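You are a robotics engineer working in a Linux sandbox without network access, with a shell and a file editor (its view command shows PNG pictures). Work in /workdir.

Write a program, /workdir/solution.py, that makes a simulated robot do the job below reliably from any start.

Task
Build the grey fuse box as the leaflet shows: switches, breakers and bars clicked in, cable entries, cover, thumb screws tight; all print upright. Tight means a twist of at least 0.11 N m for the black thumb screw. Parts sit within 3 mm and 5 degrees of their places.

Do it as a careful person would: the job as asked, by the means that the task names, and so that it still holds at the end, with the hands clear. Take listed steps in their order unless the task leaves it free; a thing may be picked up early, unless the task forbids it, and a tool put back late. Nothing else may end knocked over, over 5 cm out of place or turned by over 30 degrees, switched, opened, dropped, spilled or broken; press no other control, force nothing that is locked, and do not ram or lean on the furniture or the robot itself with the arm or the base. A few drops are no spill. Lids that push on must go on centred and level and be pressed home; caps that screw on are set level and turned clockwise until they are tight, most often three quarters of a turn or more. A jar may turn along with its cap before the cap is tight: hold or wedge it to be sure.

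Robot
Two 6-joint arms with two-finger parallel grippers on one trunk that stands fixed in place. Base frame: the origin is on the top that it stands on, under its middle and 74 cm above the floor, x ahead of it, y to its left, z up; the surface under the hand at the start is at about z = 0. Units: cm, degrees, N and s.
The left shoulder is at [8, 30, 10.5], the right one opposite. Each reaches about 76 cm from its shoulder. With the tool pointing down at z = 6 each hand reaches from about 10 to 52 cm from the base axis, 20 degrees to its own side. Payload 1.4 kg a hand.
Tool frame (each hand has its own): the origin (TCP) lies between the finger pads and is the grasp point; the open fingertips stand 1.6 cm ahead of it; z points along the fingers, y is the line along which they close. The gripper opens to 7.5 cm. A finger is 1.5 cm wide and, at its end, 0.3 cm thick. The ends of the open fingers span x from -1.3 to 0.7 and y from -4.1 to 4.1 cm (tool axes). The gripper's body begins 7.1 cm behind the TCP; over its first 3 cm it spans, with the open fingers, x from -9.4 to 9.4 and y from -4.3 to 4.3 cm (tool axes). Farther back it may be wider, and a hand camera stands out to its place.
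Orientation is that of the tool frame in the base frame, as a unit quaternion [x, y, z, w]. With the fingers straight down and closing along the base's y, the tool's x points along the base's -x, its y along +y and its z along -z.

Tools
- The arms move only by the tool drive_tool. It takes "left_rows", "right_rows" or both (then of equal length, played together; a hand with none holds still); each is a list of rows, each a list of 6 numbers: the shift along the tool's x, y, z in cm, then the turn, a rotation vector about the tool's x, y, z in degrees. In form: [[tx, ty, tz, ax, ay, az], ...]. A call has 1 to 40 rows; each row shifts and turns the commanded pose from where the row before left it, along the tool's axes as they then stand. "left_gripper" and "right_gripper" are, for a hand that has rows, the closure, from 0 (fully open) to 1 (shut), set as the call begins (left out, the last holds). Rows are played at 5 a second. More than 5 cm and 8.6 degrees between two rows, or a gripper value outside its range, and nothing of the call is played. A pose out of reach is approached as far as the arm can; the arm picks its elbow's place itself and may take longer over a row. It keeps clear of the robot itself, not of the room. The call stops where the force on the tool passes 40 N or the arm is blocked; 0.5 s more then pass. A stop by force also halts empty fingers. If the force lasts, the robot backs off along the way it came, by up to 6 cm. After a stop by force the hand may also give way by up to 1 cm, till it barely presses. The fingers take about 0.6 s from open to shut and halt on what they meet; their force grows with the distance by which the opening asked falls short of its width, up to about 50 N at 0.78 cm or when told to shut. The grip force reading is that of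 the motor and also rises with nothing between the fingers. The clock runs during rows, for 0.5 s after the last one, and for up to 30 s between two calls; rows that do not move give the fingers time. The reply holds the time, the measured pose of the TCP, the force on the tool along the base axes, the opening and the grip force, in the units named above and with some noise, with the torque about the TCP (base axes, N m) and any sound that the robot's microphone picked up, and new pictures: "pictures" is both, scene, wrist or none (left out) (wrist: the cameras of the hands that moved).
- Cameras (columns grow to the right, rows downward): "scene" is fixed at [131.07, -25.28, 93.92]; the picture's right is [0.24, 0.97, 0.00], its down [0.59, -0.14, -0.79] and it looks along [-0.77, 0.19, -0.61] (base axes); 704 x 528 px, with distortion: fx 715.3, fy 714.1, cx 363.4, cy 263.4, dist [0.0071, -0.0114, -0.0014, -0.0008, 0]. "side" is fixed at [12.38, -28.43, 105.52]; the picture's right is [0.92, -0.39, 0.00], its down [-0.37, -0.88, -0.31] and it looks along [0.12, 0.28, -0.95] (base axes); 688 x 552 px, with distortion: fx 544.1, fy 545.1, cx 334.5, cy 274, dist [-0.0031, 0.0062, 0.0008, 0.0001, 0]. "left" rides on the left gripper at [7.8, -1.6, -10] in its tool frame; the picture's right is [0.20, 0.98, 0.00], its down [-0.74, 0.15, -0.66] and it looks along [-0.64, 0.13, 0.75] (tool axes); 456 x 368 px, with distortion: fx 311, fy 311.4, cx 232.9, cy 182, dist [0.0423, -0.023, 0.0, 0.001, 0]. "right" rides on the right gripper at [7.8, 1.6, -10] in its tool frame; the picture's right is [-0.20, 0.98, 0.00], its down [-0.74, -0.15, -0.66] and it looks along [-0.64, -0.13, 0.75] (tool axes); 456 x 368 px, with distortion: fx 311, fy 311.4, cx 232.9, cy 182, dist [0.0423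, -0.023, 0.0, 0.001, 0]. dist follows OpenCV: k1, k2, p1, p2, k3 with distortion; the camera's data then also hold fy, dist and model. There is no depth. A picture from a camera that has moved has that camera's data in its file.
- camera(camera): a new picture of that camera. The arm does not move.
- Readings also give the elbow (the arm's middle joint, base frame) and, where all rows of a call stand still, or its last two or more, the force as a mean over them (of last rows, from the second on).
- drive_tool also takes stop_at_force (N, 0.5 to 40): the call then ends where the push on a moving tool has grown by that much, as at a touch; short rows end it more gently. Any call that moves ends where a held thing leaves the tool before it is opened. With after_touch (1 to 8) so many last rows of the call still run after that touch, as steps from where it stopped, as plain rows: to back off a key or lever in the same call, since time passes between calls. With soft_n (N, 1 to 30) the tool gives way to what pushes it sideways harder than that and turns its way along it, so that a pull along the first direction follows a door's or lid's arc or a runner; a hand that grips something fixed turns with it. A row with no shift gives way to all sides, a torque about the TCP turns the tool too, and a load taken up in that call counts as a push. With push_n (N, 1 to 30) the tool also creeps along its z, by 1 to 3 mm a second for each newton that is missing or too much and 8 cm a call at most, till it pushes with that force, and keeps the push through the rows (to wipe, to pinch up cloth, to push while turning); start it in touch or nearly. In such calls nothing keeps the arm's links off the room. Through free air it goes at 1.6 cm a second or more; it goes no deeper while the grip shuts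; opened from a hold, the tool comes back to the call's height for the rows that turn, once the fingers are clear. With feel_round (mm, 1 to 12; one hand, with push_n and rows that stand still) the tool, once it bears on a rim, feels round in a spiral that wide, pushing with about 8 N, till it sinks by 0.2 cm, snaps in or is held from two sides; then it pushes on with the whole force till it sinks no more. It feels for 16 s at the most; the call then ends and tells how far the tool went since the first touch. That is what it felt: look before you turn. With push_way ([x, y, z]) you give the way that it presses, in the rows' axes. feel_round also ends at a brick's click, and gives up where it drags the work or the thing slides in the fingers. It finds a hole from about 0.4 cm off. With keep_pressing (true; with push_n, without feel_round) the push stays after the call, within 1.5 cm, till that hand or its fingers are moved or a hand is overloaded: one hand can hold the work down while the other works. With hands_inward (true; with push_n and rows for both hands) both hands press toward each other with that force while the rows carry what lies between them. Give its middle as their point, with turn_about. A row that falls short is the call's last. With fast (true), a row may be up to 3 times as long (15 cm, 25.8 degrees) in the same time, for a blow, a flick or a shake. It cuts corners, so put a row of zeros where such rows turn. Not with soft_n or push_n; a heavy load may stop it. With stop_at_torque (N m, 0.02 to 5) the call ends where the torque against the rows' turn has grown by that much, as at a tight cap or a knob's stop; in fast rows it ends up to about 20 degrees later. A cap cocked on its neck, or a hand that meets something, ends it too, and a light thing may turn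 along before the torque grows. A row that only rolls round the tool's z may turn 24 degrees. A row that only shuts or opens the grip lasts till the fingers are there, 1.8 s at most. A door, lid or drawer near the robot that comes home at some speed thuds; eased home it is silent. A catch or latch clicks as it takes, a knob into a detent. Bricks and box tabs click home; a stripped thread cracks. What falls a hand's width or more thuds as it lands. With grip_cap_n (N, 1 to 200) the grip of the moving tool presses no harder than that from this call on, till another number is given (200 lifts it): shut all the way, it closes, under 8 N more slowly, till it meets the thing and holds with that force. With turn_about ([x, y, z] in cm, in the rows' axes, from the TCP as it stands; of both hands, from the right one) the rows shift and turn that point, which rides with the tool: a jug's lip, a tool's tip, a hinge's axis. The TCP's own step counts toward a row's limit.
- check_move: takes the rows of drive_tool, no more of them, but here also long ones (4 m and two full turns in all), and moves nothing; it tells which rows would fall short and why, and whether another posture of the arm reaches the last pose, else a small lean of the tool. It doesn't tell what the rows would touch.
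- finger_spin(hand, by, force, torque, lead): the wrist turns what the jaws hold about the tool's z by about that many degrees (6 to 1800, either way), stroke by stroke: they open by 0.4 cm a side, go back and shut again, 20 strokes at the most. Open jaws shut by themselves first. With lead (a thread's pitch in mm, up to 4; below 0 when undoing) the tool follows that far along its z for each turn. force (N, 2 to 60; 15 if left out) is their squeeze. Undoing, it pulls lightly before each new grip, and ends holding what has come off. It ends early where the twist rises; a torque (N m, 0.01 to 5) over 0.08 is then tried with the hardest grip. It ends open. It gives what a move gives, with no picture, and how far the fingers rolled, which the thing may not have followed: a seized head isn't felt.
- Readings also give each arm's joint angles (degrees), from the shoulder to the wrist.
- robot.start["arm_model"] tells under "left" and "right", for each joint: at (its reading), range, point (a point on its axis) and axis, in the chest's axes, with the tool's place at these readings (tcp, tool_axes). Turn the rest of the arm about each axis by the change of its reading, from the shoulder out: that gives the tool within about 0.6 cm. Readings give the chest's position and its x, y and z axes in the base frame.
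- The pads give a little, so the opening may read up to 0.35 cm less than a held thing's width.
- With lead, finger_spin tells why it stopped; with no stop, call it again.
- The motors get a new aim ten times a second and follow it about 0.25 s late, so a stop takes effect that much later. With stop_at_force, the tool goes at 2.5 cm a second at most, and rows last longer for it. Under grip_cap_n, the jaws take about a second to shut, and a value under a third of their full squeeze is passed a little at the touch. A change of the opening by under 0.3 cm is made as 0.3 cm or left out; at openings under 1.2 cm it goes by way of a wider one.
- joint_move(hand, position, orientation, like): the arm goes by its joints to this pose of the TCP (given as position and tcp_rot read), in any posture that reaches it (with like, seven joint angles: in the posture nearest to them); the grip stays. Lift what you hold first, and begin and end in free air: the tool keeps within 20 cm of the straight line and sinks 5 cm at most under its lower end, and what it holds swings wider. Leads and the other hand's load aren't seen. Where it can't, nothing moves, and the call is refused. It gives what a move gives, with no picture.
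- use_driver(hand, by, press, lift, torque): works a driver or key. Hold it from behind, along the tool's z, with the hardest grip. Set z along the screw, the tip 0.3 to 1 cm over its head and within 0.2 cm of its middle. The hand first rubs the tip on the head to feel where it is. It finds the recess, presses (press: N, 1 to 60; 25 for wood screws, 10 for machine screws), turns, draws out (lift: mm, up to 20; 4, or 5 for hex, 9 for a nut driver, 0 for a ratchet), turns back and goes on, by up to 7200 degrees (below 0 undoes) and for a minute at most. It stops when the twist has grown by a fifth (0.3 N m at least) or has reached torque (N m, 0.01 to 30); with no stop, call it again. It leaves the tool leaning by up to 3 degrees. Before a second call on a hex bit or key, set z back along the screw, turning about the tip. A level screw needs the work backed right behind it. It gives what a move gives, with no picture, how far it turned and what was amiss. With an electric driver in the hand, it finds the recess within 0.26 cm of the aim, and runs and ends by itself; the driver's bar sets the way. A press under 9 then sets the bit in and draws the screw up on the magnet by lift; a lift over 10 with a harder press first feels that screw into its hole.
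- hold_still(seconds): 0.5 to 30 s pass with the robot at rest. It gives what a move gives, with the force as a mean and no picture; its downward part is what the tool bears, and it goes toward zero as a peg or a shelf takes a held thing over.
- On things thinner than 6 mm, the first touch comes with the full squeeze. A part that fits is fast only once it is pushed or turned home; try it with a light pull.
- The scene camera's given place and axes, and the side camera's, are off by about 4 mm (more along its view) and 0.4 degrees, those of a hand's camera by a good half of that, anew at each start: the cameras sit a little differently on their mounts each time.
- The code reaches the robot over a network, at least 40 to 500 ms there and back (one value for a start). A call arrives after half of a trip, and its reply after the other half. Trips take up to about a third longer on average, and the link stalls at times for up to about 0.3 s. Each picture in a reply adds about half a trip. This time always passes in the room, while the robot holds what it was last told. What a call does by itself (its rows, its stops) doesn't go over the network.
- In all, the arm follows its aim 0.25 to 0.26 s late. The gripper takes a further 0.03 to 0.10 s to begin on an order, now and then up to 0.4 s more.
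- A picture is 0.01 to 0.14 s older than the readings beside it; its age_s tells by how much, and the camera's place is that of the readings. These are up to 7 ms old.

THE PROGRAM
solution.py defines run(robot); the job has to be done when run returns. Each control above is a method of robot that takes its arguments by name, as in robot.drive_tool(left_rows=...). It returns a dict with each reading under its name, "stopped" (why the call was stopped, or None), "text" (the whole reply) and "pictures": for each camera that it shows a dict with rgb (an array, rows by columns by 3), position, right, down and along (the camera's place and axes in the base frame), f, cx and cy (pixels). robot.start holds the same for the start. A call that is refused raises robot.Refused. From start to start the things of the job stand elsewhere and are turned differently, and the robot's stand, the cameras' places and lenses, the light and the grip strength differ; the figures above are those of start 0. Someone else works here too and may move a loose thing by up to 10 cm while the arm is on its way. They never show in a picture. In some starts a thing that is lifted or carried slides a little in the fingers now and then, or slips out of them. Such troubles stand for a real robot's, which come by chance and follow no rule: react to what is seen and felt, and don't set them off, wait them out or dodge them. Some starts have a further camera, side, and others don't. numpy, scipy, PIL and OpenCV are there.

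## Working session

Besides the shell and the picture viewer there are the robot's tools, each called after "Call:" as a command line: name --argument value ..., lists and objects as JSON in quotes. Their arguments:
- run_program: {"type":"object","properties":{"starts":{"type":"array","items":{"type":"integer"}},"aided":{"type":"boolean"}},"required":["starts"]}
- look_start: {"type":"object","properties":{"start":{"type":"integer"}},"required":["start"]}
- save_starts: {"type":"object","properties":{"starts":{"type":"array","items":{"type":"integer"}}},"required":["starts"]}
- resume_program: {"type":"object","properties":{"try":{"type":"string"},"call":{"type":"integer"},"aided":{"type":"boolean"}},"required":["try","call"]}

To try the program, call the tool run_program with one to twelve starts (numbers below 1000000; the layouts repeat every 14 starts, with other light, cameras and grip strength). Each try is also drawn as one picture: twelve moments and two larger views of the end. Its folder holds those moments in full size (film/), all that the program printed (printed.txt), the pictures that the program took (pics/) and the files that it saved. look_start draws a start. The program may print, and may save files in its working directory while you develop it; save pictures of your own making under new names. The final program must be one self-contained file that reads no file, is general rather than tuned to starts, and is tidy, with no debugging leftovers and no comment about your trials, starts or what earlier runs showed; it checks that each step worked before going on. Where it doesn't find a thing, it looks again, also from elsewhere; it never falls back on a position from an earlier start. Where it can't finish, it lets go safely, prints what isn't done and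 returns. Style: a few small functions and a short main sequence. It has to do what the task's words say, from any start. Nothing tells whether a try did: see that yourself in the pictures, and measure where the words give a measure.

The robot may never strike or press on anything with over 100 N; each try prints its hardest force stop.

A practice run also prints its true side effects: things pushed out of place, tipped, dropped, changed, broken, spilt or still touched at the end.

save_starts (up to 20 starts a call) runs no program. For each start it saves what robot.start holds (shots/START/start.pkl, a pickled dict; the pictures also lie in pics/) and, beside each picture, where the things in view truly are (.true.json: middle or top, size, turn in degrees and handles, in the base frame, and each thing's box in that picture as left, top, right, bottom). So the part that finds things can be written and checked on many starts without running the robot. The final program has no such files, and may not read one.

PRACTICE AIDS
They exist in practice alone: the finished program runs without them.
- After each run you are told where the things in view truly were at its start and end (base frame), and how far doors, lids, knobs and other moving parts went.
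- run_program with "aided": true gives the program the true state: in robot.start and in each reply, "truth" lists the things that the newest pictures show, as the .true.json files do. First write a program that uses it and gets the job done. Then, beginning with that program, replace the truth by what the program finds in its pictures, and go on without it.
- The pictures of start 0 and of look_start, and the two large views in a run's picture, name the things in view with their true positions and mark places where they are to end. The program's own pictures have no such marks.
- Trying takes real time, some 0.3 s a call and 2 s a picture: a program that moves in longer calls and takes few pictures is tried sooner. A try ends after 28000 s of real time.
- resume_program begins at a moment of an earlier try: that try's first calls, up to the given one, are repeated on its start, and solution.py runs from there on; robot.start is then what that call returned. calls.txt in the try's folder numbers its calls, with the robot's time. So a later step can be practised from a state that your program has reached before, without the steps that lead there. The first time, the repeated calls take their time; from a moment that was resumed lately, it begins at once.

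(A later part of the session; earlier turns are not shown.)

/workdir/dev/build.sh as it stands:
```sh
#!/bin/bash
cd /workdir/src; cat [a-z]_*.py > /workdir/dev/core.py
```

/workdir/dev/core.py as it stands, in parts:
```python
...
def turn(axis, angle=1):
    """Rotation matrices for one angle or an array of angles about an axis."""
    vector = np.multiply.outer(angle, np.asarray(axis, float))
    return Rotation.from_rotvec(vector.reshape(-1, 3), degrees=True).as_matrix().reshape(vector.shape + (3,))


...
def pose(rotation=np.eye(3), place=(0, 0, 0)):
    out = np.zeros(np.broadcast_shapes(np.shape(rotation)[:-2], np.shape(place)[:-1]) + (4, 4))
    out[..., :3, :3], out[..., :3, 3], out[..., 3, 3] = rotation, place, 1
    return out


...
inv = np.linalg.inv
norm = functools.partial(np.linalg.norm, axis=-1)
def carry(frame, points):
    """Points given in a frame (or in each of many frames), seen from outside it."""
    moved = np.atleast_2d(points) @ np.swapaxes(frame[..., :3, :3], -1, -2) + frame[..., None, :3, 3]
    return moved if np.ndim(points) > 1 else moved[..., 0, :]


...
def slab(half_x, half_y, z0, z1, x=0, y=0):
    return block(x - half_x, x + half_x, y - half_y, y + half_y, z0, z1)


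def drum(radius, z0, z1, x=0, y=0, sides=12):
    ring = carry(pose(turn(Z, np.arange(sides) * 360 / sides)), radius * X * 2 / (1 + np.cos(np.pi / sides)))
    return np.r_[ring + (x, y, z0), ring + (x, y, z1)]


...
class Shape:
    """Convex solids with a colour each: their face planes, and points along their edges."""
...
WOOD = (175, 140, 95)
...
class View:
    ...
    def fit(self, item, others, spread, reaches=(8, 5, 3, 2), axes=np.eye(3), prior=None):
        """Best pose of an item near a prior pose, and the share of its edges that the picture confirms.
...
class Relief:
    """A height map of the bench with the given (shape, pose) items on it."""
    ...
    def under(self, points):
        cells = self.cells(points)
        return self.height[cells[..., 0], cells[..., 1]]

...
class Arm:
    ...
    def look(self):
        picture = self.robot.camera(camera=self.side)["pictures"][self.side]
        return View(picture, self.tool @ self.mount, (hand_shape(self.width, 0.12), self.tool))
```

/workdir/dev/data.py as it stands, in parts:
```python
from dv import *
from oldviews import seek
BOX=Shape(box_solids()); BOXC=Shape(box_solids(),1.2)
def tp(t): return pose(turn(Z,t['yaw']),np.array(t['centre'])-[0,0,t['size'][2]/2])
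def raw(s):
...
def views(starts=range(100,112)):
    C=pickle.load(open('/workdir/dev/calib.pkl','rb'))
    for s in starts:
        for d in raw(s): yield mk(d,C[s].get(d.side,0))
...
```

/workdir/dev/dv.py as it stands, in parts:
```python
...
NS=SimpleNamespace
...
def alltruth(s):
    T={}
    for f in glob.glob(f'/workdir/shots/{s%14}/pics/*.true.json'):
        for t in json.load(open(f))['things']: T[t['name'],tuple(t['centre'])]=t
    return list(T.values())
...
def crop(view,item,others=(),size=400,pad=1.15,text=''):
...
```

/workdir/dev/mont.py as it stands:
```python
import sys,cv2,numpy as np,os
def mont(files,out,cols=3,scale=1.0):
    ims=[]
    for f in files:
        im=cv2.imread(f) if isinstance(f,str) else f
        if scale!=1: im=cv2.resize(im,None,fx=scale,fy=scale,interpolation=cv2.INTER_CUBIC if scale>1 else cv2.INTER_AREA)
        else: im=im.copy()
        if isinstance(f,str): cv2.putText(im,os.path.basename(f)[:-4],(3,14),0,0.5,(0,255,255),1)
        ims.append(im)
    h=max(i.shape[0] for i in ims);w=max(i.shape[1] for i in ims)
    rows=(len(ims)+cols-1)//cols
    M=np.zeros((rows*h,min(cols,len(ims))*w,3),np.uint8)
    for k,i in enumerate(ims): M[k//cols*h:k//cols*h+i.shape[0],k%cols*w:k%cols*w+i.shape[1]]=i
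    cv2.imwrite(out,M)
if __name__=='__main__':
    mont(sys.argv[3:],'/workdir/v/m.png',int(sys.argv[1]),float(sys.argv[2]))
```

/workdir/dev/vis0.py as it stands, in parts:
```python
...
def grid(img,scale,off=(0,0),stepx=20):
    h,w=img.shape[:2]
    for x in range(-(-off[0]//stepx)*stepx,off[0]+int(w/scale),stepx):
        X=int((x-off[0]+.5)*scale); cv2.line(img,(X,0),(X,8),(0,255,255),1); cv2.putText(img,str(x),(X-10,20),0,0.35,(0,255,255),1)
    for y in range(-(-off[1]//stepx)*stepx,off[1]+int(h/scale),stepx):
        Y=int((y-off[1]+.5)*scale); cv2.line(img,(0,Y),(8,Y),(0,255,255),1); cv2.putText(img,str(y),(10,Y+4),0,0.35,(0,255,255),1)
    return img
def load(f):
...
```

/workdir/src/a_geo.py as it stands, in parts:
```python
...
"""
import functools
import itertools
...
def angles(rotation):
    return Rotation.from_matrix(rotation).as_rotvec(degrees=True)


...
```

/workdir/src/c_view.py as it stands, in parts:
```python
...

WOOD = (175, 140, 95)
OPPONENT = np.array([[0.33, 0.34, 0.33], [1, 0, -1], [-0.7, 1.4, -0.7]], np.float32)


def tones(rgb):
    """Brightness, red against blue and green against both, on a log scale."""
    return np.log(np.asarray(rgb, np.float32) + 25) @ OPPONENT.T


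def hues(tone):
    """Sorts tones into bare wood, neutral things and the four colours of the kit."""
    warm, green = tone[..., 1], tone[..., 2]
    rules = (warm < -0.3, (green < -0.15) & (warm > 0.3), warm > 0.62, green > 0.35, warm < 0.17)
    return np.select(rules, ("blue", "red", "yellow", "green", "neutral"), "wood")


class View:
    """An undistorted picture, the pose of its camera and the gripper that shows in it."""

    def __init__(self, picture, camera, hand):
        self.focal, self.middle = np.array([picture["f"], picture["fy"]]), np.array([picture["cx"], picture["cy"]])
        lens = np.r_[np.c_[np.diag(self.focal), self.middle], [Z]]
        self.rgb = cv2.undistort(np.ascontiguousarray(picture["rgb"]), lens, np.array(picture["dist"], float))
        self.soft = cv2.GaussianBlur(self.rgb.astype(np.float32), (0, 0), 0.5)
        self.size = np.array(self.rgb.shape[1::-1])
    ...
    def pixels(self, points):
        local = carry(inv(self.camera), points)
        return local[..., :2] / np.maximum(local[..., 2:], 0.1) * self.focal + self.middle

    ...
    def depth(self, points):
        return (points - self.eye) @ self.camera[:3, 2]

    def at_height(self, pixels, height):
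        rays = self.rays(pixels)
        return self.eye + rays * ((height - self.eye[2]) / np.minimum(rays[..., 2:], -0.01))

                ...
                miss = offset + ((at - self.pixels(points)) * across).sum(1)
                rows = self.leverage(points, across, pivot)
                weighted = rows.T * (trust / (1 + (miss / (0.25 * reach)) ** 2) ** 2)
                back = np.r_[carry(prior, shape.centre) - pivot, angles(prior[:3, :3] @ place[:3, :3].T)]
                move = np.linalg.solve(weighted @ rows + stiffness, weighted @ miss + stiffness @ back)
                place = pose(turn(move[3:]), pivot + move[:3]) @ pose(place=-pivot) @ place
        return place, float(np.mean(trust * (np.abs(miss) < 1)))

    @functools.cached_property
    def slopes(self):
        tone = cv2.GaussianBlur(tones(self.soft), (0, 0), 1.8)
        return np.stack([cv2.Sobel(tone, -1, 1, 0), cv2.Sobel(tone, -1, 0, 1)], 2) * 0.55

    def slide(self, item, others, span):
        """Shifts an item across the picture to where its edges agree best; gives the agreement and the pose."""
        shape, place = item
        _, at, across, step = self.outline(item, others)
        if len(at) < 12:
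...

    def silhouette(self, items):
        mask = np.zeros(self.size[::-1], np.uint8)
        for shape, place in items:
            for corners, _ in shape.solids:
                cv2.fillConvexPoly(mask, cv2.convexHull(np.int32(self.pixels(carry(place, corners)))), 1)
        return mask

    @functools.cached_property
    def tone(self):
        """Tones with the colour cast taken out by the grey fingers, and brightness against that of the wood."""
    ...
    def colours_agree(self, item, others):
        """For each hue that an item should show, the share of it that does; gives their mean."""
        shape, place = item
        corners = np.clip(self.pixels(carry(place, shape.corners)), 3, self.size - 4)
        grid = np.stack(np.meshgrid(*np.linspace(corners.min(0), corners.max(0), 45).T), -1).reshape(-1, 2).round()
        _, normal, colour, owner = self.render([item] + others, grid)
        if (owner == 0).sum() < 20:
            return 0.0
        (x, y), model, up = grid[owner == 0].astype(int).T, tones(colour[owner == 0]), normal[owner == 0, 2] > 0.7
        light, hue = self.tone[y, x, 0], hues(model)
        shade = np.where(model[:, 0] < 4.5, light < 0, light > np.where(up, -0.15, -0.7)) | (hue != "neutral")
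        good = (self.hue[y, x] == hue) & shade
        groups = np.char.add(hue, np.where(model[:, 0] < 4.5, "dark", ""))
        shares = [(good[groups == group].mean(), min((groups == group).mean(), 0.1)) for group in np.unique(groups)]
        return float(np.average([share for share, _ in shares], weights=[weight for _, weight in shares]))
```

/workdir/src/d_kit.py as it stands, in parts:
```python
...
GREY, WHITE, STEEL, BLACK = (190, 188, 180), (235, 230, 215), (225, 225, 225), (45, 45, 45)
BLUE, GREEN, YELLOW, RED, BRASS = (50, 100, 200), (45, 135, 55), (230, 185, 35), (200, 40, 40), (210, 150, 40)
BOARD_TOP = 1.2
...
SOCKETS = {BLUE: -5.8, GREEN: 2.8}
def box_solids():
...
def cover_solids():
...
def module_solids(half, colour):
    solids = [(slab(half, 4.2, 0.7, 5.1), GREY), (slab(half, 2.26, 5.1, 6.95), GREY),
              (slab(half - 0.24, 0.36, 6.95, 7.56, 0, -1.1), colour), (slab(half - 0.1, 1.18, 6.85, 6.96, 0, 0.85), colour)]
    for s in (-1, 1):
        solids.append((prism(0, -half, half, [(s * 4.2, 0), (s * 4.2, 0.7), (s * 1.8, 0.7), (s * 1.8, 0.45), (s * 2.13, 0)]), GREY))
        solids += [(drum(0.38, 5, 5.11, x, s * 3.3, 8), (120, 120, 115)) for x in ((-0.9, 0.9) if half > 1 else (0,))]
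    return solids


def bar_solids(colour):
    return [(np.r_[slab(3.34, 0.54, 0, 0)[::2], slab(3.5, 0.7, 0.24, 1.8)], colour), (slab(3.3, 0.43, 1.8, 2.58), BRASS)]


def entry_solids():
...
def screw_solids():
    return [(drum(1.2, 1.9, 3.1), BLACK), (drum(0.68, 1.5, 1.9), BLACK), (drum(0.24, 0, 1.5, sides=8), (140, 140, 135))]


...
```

View /workdir/v/m.png

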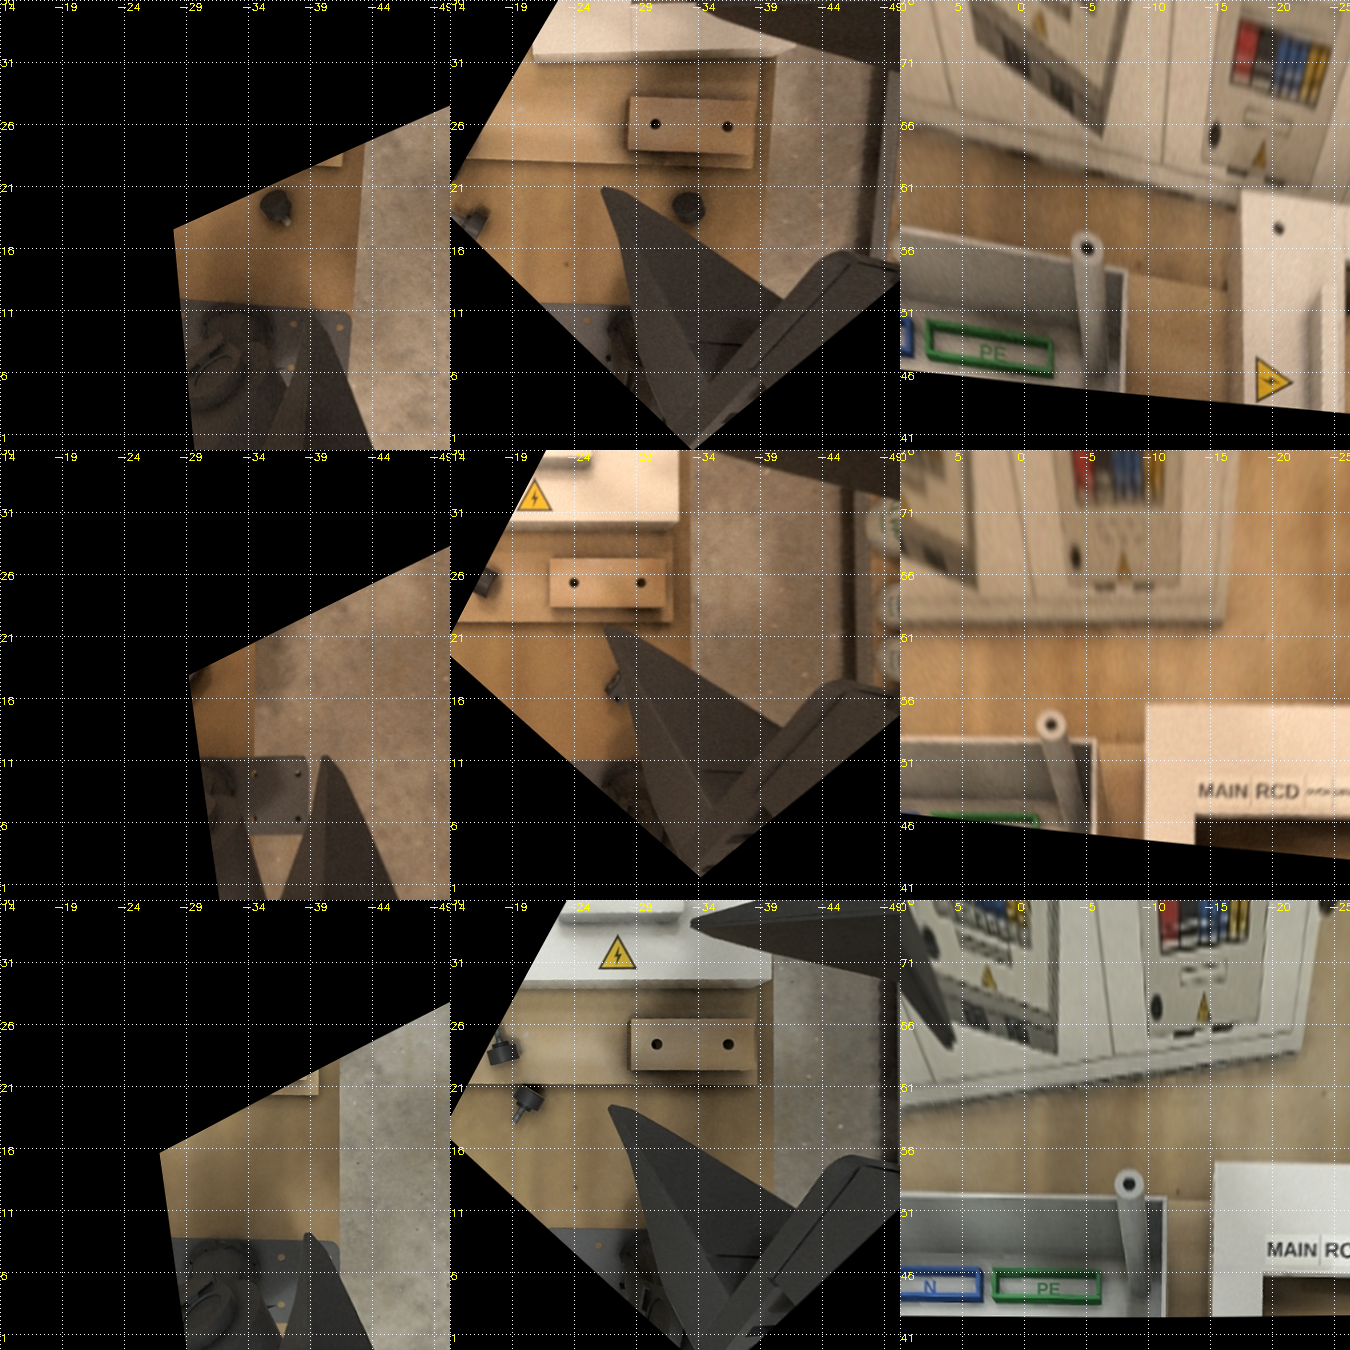

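```bash
cd /workdir/src; cat >> d_kit.py <<'E'

def on_side(axis, *tilts):
    return [(turn(axis, tilt), 360 if tilt % 180 else 180) for tilt in tilts]


class Kind:
    """A sort of part: a model for each of its colours, its resting attitudes and the half turns that hardly change its look."""

    def __init__(self, name, models, rests, signs, flips=(), spacing=0.25):
        self.name, self.rests, self.signs = name, rests, signs
        self.shapes = {colour: Shape(solids, spacing) for colour, solids in models.items()}
        solids = next(iter(models.values()))
        self.rough = Shape(solids, 3 * spacing)
        middle = pose(place=self.rough.centre)
        self.flips = [pose()] + [middle @ pose(turn(axis, 180)) @ inv(middle) for axis in flips]


BOX = Kind("box", {GREY: box_solids()}, [(turn(Z, 0), 360)], ("pale",), spacing=0.4)
COVER = Kind("cover", {WHITE: cover_solids()}, on_side(X, 0), ("pale",), [Z], 0.4)
SWITCH = Kind("switch", {c: module_solids(1.75, c) for c in (RED, BLACK)}, on_side(Y, 0, 90), ("pale", "red"), [Z], 0.3)
BREAKER = Kind("breaker", {c: module_solids(0.85, c) for c in (BLUE, YELLOW)}, on_side(Y, 0, 90), ("pale", "blue", "yellow"), [Z], 0.3)
BAR = Kind("bar", {c: bar_solids(c) for c in SOCKETS}, on_side(X, 0, 90, 180), ("blue", "green"))
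ENTRY = Kind("cable entry", {BLACK: entry_solids()}, on_side(X, 0, 90) + on_side(Y, 90), ("dark",), [X], 0.2)
SCREW = Kind("thumb screw", {BLACK: screw_solids()}, on_side(X, 61, 93, 140) + [(turn(X, tilt), 1) for tilt in (0, 180)], ("dark",), spacing=0.15)
HOLES = ((29.8, -10.7), (35.3, -10.7))
BOARD = Shape([(slab(38, 14, -BOARD_TOP, 0), WOOD), (slab(4.7, 2, 0, 1.8, 32.55, -10.7), WOOD)]
              + [(drum(0.36, 1.7, 1.81, *hole, sides=8), BLACK) for hole in HOLES], 0.6)
STAND = Shape([(drum(5.5, 0, 60), BLACK)] + [(solid, BLACK) for y in (-30, 30) for solid in (drum(4.3, 0, 16, 6, y), slab(4, 10.3, 0, 1, 6.3, y))], 5)

E
cat > g_bench.py <<'E'

# ---------------------------------------------------------------- what lies on the bench

class Part:
    def __init__(self, kind, colour, place, score=0.0):
        self.kind, self.colour, self.pose, self.score = kind, colour, place, score

    @property
    def item(self):
        return self.kind.shapes[self.colour], self.pose

    @property
    def centre(self):
        return carry(self.pose, self.kind.rough.centre)


def rest_on(ground, view, shape, place):
    """Moves a shape along its line of sight until it stands on the ground."""
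    for _ in range(2):
        points, centre = carry(place, shape.points), carry(place, shape.centre)
        gap = points[:, 2].min() - np.median(ground.under(points))
        place = pose(place=view.at_height(view.pixels(centre), centre[2] - gap) - centre) @ place
    return place


def identify(view, kind, place, others, spread):
    """Fits a part from a first guess, and picks the colour and the way round that suit the picture best."""
    place, _ = view.fit((next(iter(kind.shapes.values())), place), others, spread, (7, 4))
    choices = []
    for flip in kind.flips:
        agreement, colour = max((view.colours_agree((shape, place @ flip), others), colour) for colour, shape in kind.shapes.items())
        fitted, edges = view.fit((kind.shapes[colour], place @ flip), others, spread, (3, 2))
        choices.append(Part(kind, colour, fitted, edges * agreement))
    return max(choices, key=lambda part: part.score)


def recognise(view, kind, pixel, others, ground):
    """The likeliest part of a kind round about a pixel."""
    shape, start = kind.rough, view.at_height(pixel, 3.0)
    span = int(min(0.6 * shape.radius * view.focal[0] / view.depth(start), 40))
    guesses = []
    for rest, round_about in kind.rests:
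        for yaw in np.arange(0, round_about, min(60 / shape.radius, 20)):
            place = pose(turn(Z, yaw) @ rest, start) @ pose(place=-shape.centre)
            guesses.append(view.slide((shape, rest_on(ground, view, shape, place)), others, span))
    guesses.sort(key=lambda guess: -guess[0])
    spread = (1.5, 1.5, 0.3, 5, 5, 10)
    return max((identify(view, kind, rest_on(ground, view, shape, place), others, spread) for _, place in guesses[:4]),
               key=lambda part: part.score)


def leads(view, kind, known):
    """Pixels in the middle of patches that could be a part of this kind, and that nothing known explains."""
    hue = np.where(view.hue == "neutral", np.where(view.tone[..., 0] < -0.15, "dark", "pale"), view.hue)
    spots = view.at_height(np.moveaxis(np.indices(view.size), 0, -1).swapaxes(0, 1), 2.0)
    on_bench = (np.abs(spots[..., :2] - (31, 2)) < (28, 45)).all(-1)
    unexplained = on_bench & np.isin(hue, kind.signs) & ~cv2.dilate(view.silhouette(known), np.ones((7, 7))).astype(bool)
    if not unexplained.any():
        return
    size = kind.rough.radius * view.focal[0] / np.median(view.depth(spots[unexplained]))
    density = cv2.blur(cv2.blur(unexplained.astype(np.float32), (int(size),) * 2), (int(size / 2),) * 2)
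    while density.max() > 0.25:
        pixel = np.array(cv2.minMaxLoc(density)[3])
        cv2.circle(density, pixel, int(1.2 * size), 0, -1)
        yield pixel

E
bash ../dev/build.sh; cd ../dev; cat > det.py <<'E'
from dv import *
import data,sys
NAME={'grey fuse box':BOX,'white fuse box cover':COVER,'switch':SWITCH,'breaker':BREAKER,' bar':BAR,'entry':ENTRY,'screw':SCREW}
def kind_of(t): return next((k for n,k in NAME.items() if t['name'].endswith(n)),None)
def match(p,s):
    T=[t for t in alltruth(s) if kind_of(t) is p.kind]; t=min(T,key=lambda t:norm(p.centre-t['centre']))
    return t,p.centre-t['centre'],np.degrees(np.arccos(p.pose[2,2]))
if __name__=='__main__':
  R=[]
  for s in map(int,sys.argv[1:]):
    W=data.tp([t for t in alltruth(s) if 'grey fuse' in t['name']][0]); ground=Relief([(BOARD,W)])
    for v in data.views([s]):
        known=[v.hand,(STAND,pose())]; 
        box=(BOX.shapes[GREY],v.fit((BOX.shapes[GREY],W),known,(.5,)*3+(1,)*3)[0]); known.append(box)
        for kind in (COVER,BAR,BREAKER,SWITCH,ENTRY,SCREW):
            for px in leads(v,kind,known):
                t0=time.process_time(); p=recognise(v,kind,px,known,ground); t,e,tilt=match(p,s)
                R.append((s,v.name,kind.name,p.score,norm(e),time.process_time()-t0,tilt,t['tilt'],p.colour,t['name'],p.pose))
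                if p.score>.45: known.append(p.item)
  pickle.dump(R,open('det%s.pkl'%sys.argv[1],'wb'))
E
(time ./py det.py 100 101) 2>&1 | grep -v '^$' & ./py det.py 104 107; wait; ./py - <<'E'
from dv import *
R=sum((pickle.load(open(f,'rb')) for f in ('det100.pkl','det104.pkl')),[])
for k in sorted({r[2] for r in R}):
    L=[r for r in R if r[2]==k]; ok=[r for r in L if r[4]<1.6 and abs(r[6]-r[7])<25]
    print(k,len(L),'t %.2f'%np.mean([r[5] for r in L]),'\n good',np.sort([r[3] for r in ok]),'\n bad',np.sort([r[3] for r in L if not any(r is o for o in ok)])[-12:])
E
```

```text
real	4m3.932s
user	4m1.576s
sys	0m0.795s
bar 44 t 0.23 
 good [0.04 0.15 0.5  0.57 0.59 0.6  0.63 0.65 0.71 0.72 0.74 0.74 0.75 0.75 0.77 0.78 0.8  0.82 0.83 0.87] 
 bad [0.22 0.23 0.24 0.25 0.28 0.3  0.32 0.33 0.33 0.34 0.51 0.84]
breaker 221 t 0.61 
 good [0.19 0.25 0.28 0.33 0.36 0.4  0.44 0.48 0.53 0.58 0.59 0.61 0.64 0.65 0.65 0.66 0.68 0.68 0.71 0.73 0.75 0.76 0.79 0.85 0.88] 
 bad [0.42 0.42 0.42 0.43 0.44 0.44 0.45 0.46 0.51 0.54 0.54 0.55]
cable entry 260 t 0.31 
 good [0.5  0.54 0.61 0.69 0.71 0.71 0.71 0.72 0.73 0.89 0.89 0.89] 
 bad [0.46 0.46 0.5  0.51 0.55 0.64 0.69 0.71 0.71 0.88 0.89 1.  ]
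cover 47 t 0.89 
 good [0.31 0.37 0.43 0.57] 
 bad [0.17 0.17 0.21 0.22 0.23 0.27 0.3  0.34 0.42 0.42 0.43 0.66]
switch 179 t 0.79 
 good [0.17 0.26 0.43 0.55 0.63 0.66 0.66 0.72 0.76 0.79 0.81] 
 bad [0.35 0.36 0.36 0.37 0.38 0.41 0.43 0.44 0.44 0.49 0.53 0.57]
thumb screw 510 t 0.12 
 good [0.32 0.33 0.38 0.39 0.48 0.49 0.5  0.51] 
 bad [0.43 0.44 0.44 0.44 0.45 0.46 0.47 0.47 0.48 0.52 0.57 1.  ]
```

```bash
cd /workdir/src; python - <<'E'
s=open('c_view.py').read()
a=s.index('    @functools.cached_property\n    def slopes'); b=s.index('    def silhouette')
s=s[:a]+s[b:]
a=s.index('def hues'); b=s.index('class View')
s=s[:a]+'''def hues(tone):
    """Names tones by the nearest of the kit's colours; brightness counts from that of the wood."""
    light, warm, green = np.moveaxis(tone, -1, 0)
    rules = (warm < -0.3, (green < -0.15) & (warm > 0.3), warm > 0.62, green > 0.35, warm > 0.17, light < -0.15)
    return np.select(rules, (Hue.BLUE, Hue.RED, Hue.YELLOW, Hue.GREEN, Hue.WOOD, Hue.DARK), Hue.PALE)


def hue_of(colour):
    return hues(tones(colour) - (tones(WOOD)[0], 0, 0))


'''+s[b:]
s=s.replace('WOOD = (175, 140, 95)\n','WOOD = (175, 140, 95)\nHue = enum.IntEnum("Hue", "WOOD PALE DARK BLUE GREEN YELLOW RED")\n')
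a=s.index('        (x, y), model, up')
s=s[:a]+'''        (x, y), hue, upward = grid[owner == 0].astype(int).T, hue_of(colour[owner == 0]), normal[owner == 0, 2] > 0.7
        seen, shaded = self.hue[y, x], self.tone[y, x, 0] < -0.15
        good = (seen == hue) | (hue == Hue.PALE) & ~upward & shaded & (seen <= Hue.DARK)
        shares = [(good[hue == one].mean(), min((hue == one).mean(), 0.1)) for one in np.unique(hue)]
        return float(np.average([share for share, _ in shares], weights=[weight for _, weight in shares]))

'''
s=s.replace('''        mask = np.zeros(self.size[::-1], np.uint8)
        for shape, place in items:
            for corners, _ in shape.solids:
                cv2.fillConvexPoly(mask, cv2.convexHull(np.int32(self.pixels(carry(place, corners)))), 1)
        return mask
''','''        return painted([self.pixels(carry(place, corners)) for shape, place in items for corners, _ in shape.solids], self.size)
''')
s=s.replace('class View:','''def painted(outlines, size):
    mask = np.zeros(size[::-1], np.uint8)
    for spots in outlines:
        cv2.fillConvexPoly(mask, cv2.convexHull(np.int32(4 * spots)), 1, shift=2)
    return mask


class View:''')
open('c_view.py','w').write(s)
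s=open('a_geo.py').read()
s=s.replace("import functools","import enum\nimport functools")
open('a_geo.py','w').write(s)
s=open('d_kit.py').read()
a=s.index('def on_side'); b=s.index('HOLES =')
s=s[:a]+'''class Kind:
    """A sort of part: a model for each colour, the hues and attitudes to look for, and the half turn that hardly shows."""

    def __init__(self, name, models, signs, flip=None, spacing=0.3):
        self.name, self.signs = name, signs
        self.shapes = {colour: Shape(solids, spacing) for colour, solids in models.items()}
        self.shape = next(iter(self.shapes.values()))
        middle = pose(place=self.shape.centre)
        self.flips = [pose()] + ([] if flip is None else [middle @ pose(turn(flip, 180)) @ inv(middle)])


def tilted(axis, *tilts):
    return turn(axis, np.array(tilts))


BOX = Kind("box", {GREY: box_solids()}, {Hue.GREEN: tilted(X, 0), Hue.BLUE: tilted(X, 0)}, spacing=0.4)
COVER = Kind("cover", {WHITE: cover_solids()}, {Hue.PALE: tilted(X, 0)}, Z, 0.4)
SWITCH = Kind("switch", {colour: module_solids(1.75, colour) for colour in (RED, BLACK)},
              {Hue.RED: tilted(Y, 0), Hue.DARK: tilted(Y, 0), Hue.PALE: tilted(Y, 90)}, Z)
BREAKER = Kind("breaker", {colour: module_solids(0.85, colour) for colour in (BLUE, YELLOW)},
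               {Hue.BLUE: tilted(Y, 0), Hue.YELLOW: tilted(Y, 0), Hue.PALE: tilted(Y, 90)}, Z)
BAR = Kind("bar", {colour: bar_solids(colour) for colour in SOCKETS}, dict.fromkeys((Hue.BLUE, Hue.GREEN), tilted(X, 0, 90, 180)), spacing=0.25)
ENTRY = Kind("cable entry", {BLACK: entry_solids()}, {Hue.DARK: np.r_[tilted(X, 0, 90), tilted(Y, 20, 90)]}, X, 0.2)
SCREW = Kind("thumb screw", {BLACK: screw_solids()}, {Hue.DARK: tilted(X, 0, 61, 93, 140, 180)}, spacing=0.15)
'''+s[b:]
s=s.replace("(120, 120, 115)","(150, 150, 145)")
open('d_kit.py','w').write(s)
s=open('g_bench.py').read()
a=s.index('def rest_on')
s=s[:a].replace('kind.rough','kind.shape')+'''def identify(view, kind, place, others, spread):
    """Fits a part from a first guess, and picks the colour and the way round that suit the picture best."""
    first = np.clip(0.12 * kind.shape.radius * view.focal[0] / view.depth(place[:3, 3]), 5, 14).round()
    place, _ = view.fit((kind.shape, place), others, spread, (first, 0.5 * first + 2, 4))
    choices = []
    for flip in kind.flips:
        agreement, colour = max((view.colours_agree((shape, place @ flip), others), colour) for colour, shape in kind.shapes.items())
        fitted, edges = view.fit((kind.shapes[colour], place @ flip), others, spread, (3, 2))
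        choices.append(Part(kind, colour, fitted, edges * agreement))
    return max(choices, key=lambda part: part.score)


def patches(evidence, size):
    """Pixels amid the patches of about this radius, the densest first."""
    density = cv2.blur(cv2.blur(np.float32(evidence > 0), (int(size) + 1,) * 2), (int(size / 2) + 1,) * 2)
    while density.max() > 0.12:
        pixel = np.array(cv2.minMaxLoc(density)[3])
        cv2.circle(density, pixel, int(1.3 * size), 0, -1)
        yield pixel


def silhouette_matches(view, evidence, pixel, solids, places):
    """How well the solids cover a patch and no more in each of many poses, with the best shift in pixels for each."""
    outlines = [view.pixels(carry(places, corners)) - pixel for corners in solids]
    zoom = 14 / max(np.abs(spots).max() for spots in outlines)
    window = cv2.warpAffine(evidence, np.c_[3 * zoom * np.eye(2), 76 - 3 * zoom * pixel], (153, 153))
    windows = np.lib.stride_tricks.sliding_window_view(cv2.resize(window, (51, 51), interpolation=cv2.INTER_AREA), (33, 33))
    kernels = []
    for index in range(len(places)):
        mask = painted([49 + 3 * zoom * spots[index] for spots in outlines], (99, 99)).astype(np.float32)
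        ring = cv2.dilate(mask, np.ones((11, 11))) - mask
        kernels.append(cv2.resize(6 * mask / mask.sum() - 3 * ring / ring.sum(), (33, 33), interpolation=cv2.INTER_AREA))
    scores = np.reshape(kernels, (len(places), -1)) @ windows.reshape(19 * 19, -1).T
    return scores.max(1), (np.transpose(divmod(scores.argmax(1), 19))[:, ::-1] - 9) / zoom


def guesses(view, kind, hue, known, ground):
    """Poses in which a part of this kind would explain a patch of one hue, with the quality of the match."""
    solids = next(found for shape in kind.shapes.values() if (found := [c for c, colour in shape.solids if hue_of(colour) == hue]))
    mark = (np.concatenate(solids).min(0) + np.concatenate(solids).max(0)) / 2
    radius = norm(np.concatenate(solids) - mark).max()
    evidence = np.float32(np.where(view.hue == hue, 1, -1) * (1 - known))
    attitudes = (turn(Z, np.arange(0, 360, 10 if radius < 9 else 5))[:, None] @ kind.signs[hue]).reshape(-1, 3, 3)
    above = -carry(pose(attitudes), kind.shape.corners - mark)[..., 2].min(1, keepdims=True)

    def placed(pixels):
        spots = view.at_height(pixels, above + BOARD_TOP)
        return pose(attitudes, view.at_height(pixels, above + ground.under(spots)[:, None])) @ pose(place=-mark)

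    for pixel in patches(evidence, radius * view.focal[0] / max(view.eye[2] - 4, 8)):
        if (np.abs(view.at_height(pixel, 3)[:2] - (31, 2)) < (28, 45)).all():
            scores, shifts = silhouette_matches(view, evidence, pixel, solids, placed(pixel))
            if scores.max() > 0.4:
                pixel = pixel + shifts[scores.argmax()]
                scores, shifts = silhouette_matches(view, evidence, pixel, solids, placed(pixel))
                places, best = placed(pixel + shifts), []
                for index in np.argsort(-scores)[:24]:
                    if all(norm(angles(attitudes[index] @ attitudes[other].T)) > 25 for other in best):
                        best.append(index)
                yield [(scores[index], places[index]) for index in best[:4]]

'''
open('g_bench.py','w').write(s)
s=open('../dev/data.py').read()
s=s.replace("from oldviews import seek\nBOX=Shape(box_solids()); BOXC=Shape(box_solids(),1.2)\n","")
open('../dev/data.py','w').write(s)
s=open('../dev/det.py').read()
a=s.index("        for kind in (COVER")
s=s[:a]+'''        for kind in (COVER,BAR,BREAKER,SWITCH,ENTRY,SCREW):
          for hue in kind.signs:
            t0=time.process_time(); G=list(guesses(v,kind,hue,cv2.dilate(v.silhouette(known),np.ones((5,5))),ground)); TT[kind.name]+=time.process_time()-t0
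            for g in G:
                t0=time.process_time(); p=max((identify(v,kind,T,known,(1.5,1.5,.3,5,5,10)) for m,T in g),key=lambda p:p.score); t,e,tilt=match(p,s)
                R.append(NS(s=s,v=v.name,kind=kind.name,hue=hue.name,m=g[0][0],score=p.score,e=norm(e),dt=time.process_time()-t0,tilt=tilt,t=t,colour=p.colour,pose=p.pose))
                if p.score>.45 and g[0][0]>.6: known.append(p.item)
  print(TT)
  pickle.dump(R,open('det%s.pkl'%sys.argv[1],'wb'))
'''
s=s.replace("  R=[]","  R=[];TT=collections.Counter()")
open('../dev/det.py','w').write(s)
E
bash ../dev/build.sh; cd ../dev; cat > detshow.py <<'E'
from dv import *
import sys
R=sum((pickle.load(open(f'det{f}.pkl','rb')) for f in sys.argv[1:]),[])
for k in sorted({(r.kind,r.hue) for r in R}):
    L=[r for r in R if (r.kind,r.hue)==k]; ok=lambda r:r.e<1.8 and min(abs(r.tilt-r.t['tilt']),abs(180-r.tilt-r.t['tilt'])+99*('entry' not in r.kind))<25
    f=lambda L:' '.join('%02.0f/%02.0f'%(r.m*100,r.score*100) for r in L)
    G=sorted(filter(ok,L),key=lambda r:r.m*r.score); B=sorted([r for r in L if not ok(r)],key=lambda r:r.m*r.score)
    print(k,len(G),len(B),'t %.2f'%np.mean([r.dt for r in L]),'\n good',f(G[:8]),'..',f(G[8::max(1,len(G)//5)]),'\n bad',f(B[-10:]))
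E
(time ./py det.py 100 101) 2>&1 | grep -v '^$' & ./py det.py 104 107; wait; ./py detshow.py 100 104
```

```text
Counter({'thumb screw': 8.264107724999995, 'cable entry': 3.578176048000007, 'switch': 1.460525869999986, 'breaker': 1.0386058989999851, 'cover': 0.3370966599999958, 'bar': 0.27255541000000155})
Counter({'thumb screw': 8.353774945000009, 'cable entry': 3.307535908000016, 'switch': 1.4775657200000216, 'breaker': 0.9757885899999867, 'cover': 0.36441619000000125, 'bar': 0.2596893500000144})
real	1m0.258s
user	0m59.638s
sys	0m0.178s
('bar', 'BLUE') 0 12 t 0.05 
 good  ..  
 bad 78/22 80/24 73/28 72/29 49/46 53/49 54/50 81/34 64/47 80/49
('bar', 'GREEN') 6 3 t 0.05 
 good 61/28 52/71 79/80 79/84 84/82 84/87 ..  
 bad 81/32 45/61 74/46
('breaker', 'BLUE') 29 22 t 0.13 
 good 44/60 86/35 72/45 60/59 58/63 54/69 74/55 73/63 .. 65/73 81/69 81/72 82/76 85/85 
 bad 70/14 71/15 69/15 72/15 67/16 68/16 65/17 68/17 72/19 69/20
('breaker', 'PALE') 0 111 t 0.12 
 good  ..  
 bad 62/26 57/31 59/31 64/31 60/33 61/33 62/34 70/59 71/60 73/73
('breaker', 'YELLOW') 19 0 t 0.17 
 good 43/51 49/51 56/54 63/54 62/58 57/64 78/56 71/62 .. 68/66 75/62 78/62 77/68 
 bad 
('cable entry', 'DARK') 16 85 t 0.15 
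 good 71/49 69/51 83/54 72/62 62/75 63/76 64/76 65/76 .. 78/69 79/85 75/97 
 bad 50/20 45/23 58/18 47/25 37/36 48/28 49/31 48/35 48/43 48/93
('cover', 'PALE') 3 0 t 0.18 
 good 39/79 40/79 45/83 ..  
 bad 
('switch', 'DARK') 3 59 t 0.18 
 good 43/66 52/70 53/70 ..  
 bad 48/11 47/11 50/11 51/11 43/14 64/10 55/12 52/15 52/15 54/15
('switch', 'PALE') 3 93 t 0.14 
 good 60/30 59/36 40/56 ..  
 bad 46/41 61/31 52/40 60/37 62/36 64/37 65/37 66/37 61/41 66/44
('switch', 'RED') 8 0 t 0.16 
 good 58/27 58/29 59/30 61/54 74/63 70/70 72/76 72/76 ..  
 bad 
('thumb screw', 'DARK') 22 316 t 0.06 
 good 77/18 55/35 64/32 55/39 63/35 64/34 65/34 69/33 .. 65/36 64/43 66/50 80/51 
 bad 70/45 84/38 73/44 82/41 65/53 71/48 84/45 65/64 84/52 66/70
```

```bash
cd /workdir/dev; cat > detview.py <<'E'
from dv import *
import sys,data
R=sum((pickle.load(open(f'det{f}.pkl','rb')) for f in sys.argv[1:]),[])
K={k.name:k for k in (COVER,BAR,BREAKER,SWITCH,ENTRY,SCREW)}
V={v.name:v for v in data.views(sorted({r.s for r in R}))}
ims=[]
for k,n in ((('bar','BLUE'),6),(('breaker','PALE'),3),(('switch','PALE'),3),(('thumb screw','DARK'),10),(('cable entry','DARK'),2)):
    L=[r for r in R if (r.kind,r.hue)==k]; ok=lambda r:r.e<1.8 and min(abs(r.tilt-r.t['tilt']),abs(180-r.tilt-r.t['tilt'])+99*('entry' not in r.kind))<25
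    B=sorted([r for r in L if not ok(r)],key=lambda r:r.m*r.score)[-n:]
    for r in B: ims.append(crop(V[r.v],(K[r.kind].shapes[r.colour],r.pose),[V[r.v].hand],220,1.5,'%s e%.1f t%.0f/%d %.0f/%.0f'%(r.v,r.e,r.tilt,r.t['tilt'],r.m*100,r.score*100)))
mont(ims,'/workdir/v/m.png',6,1)
E
./py detview.py 100 104
```

```text
(no output)
```

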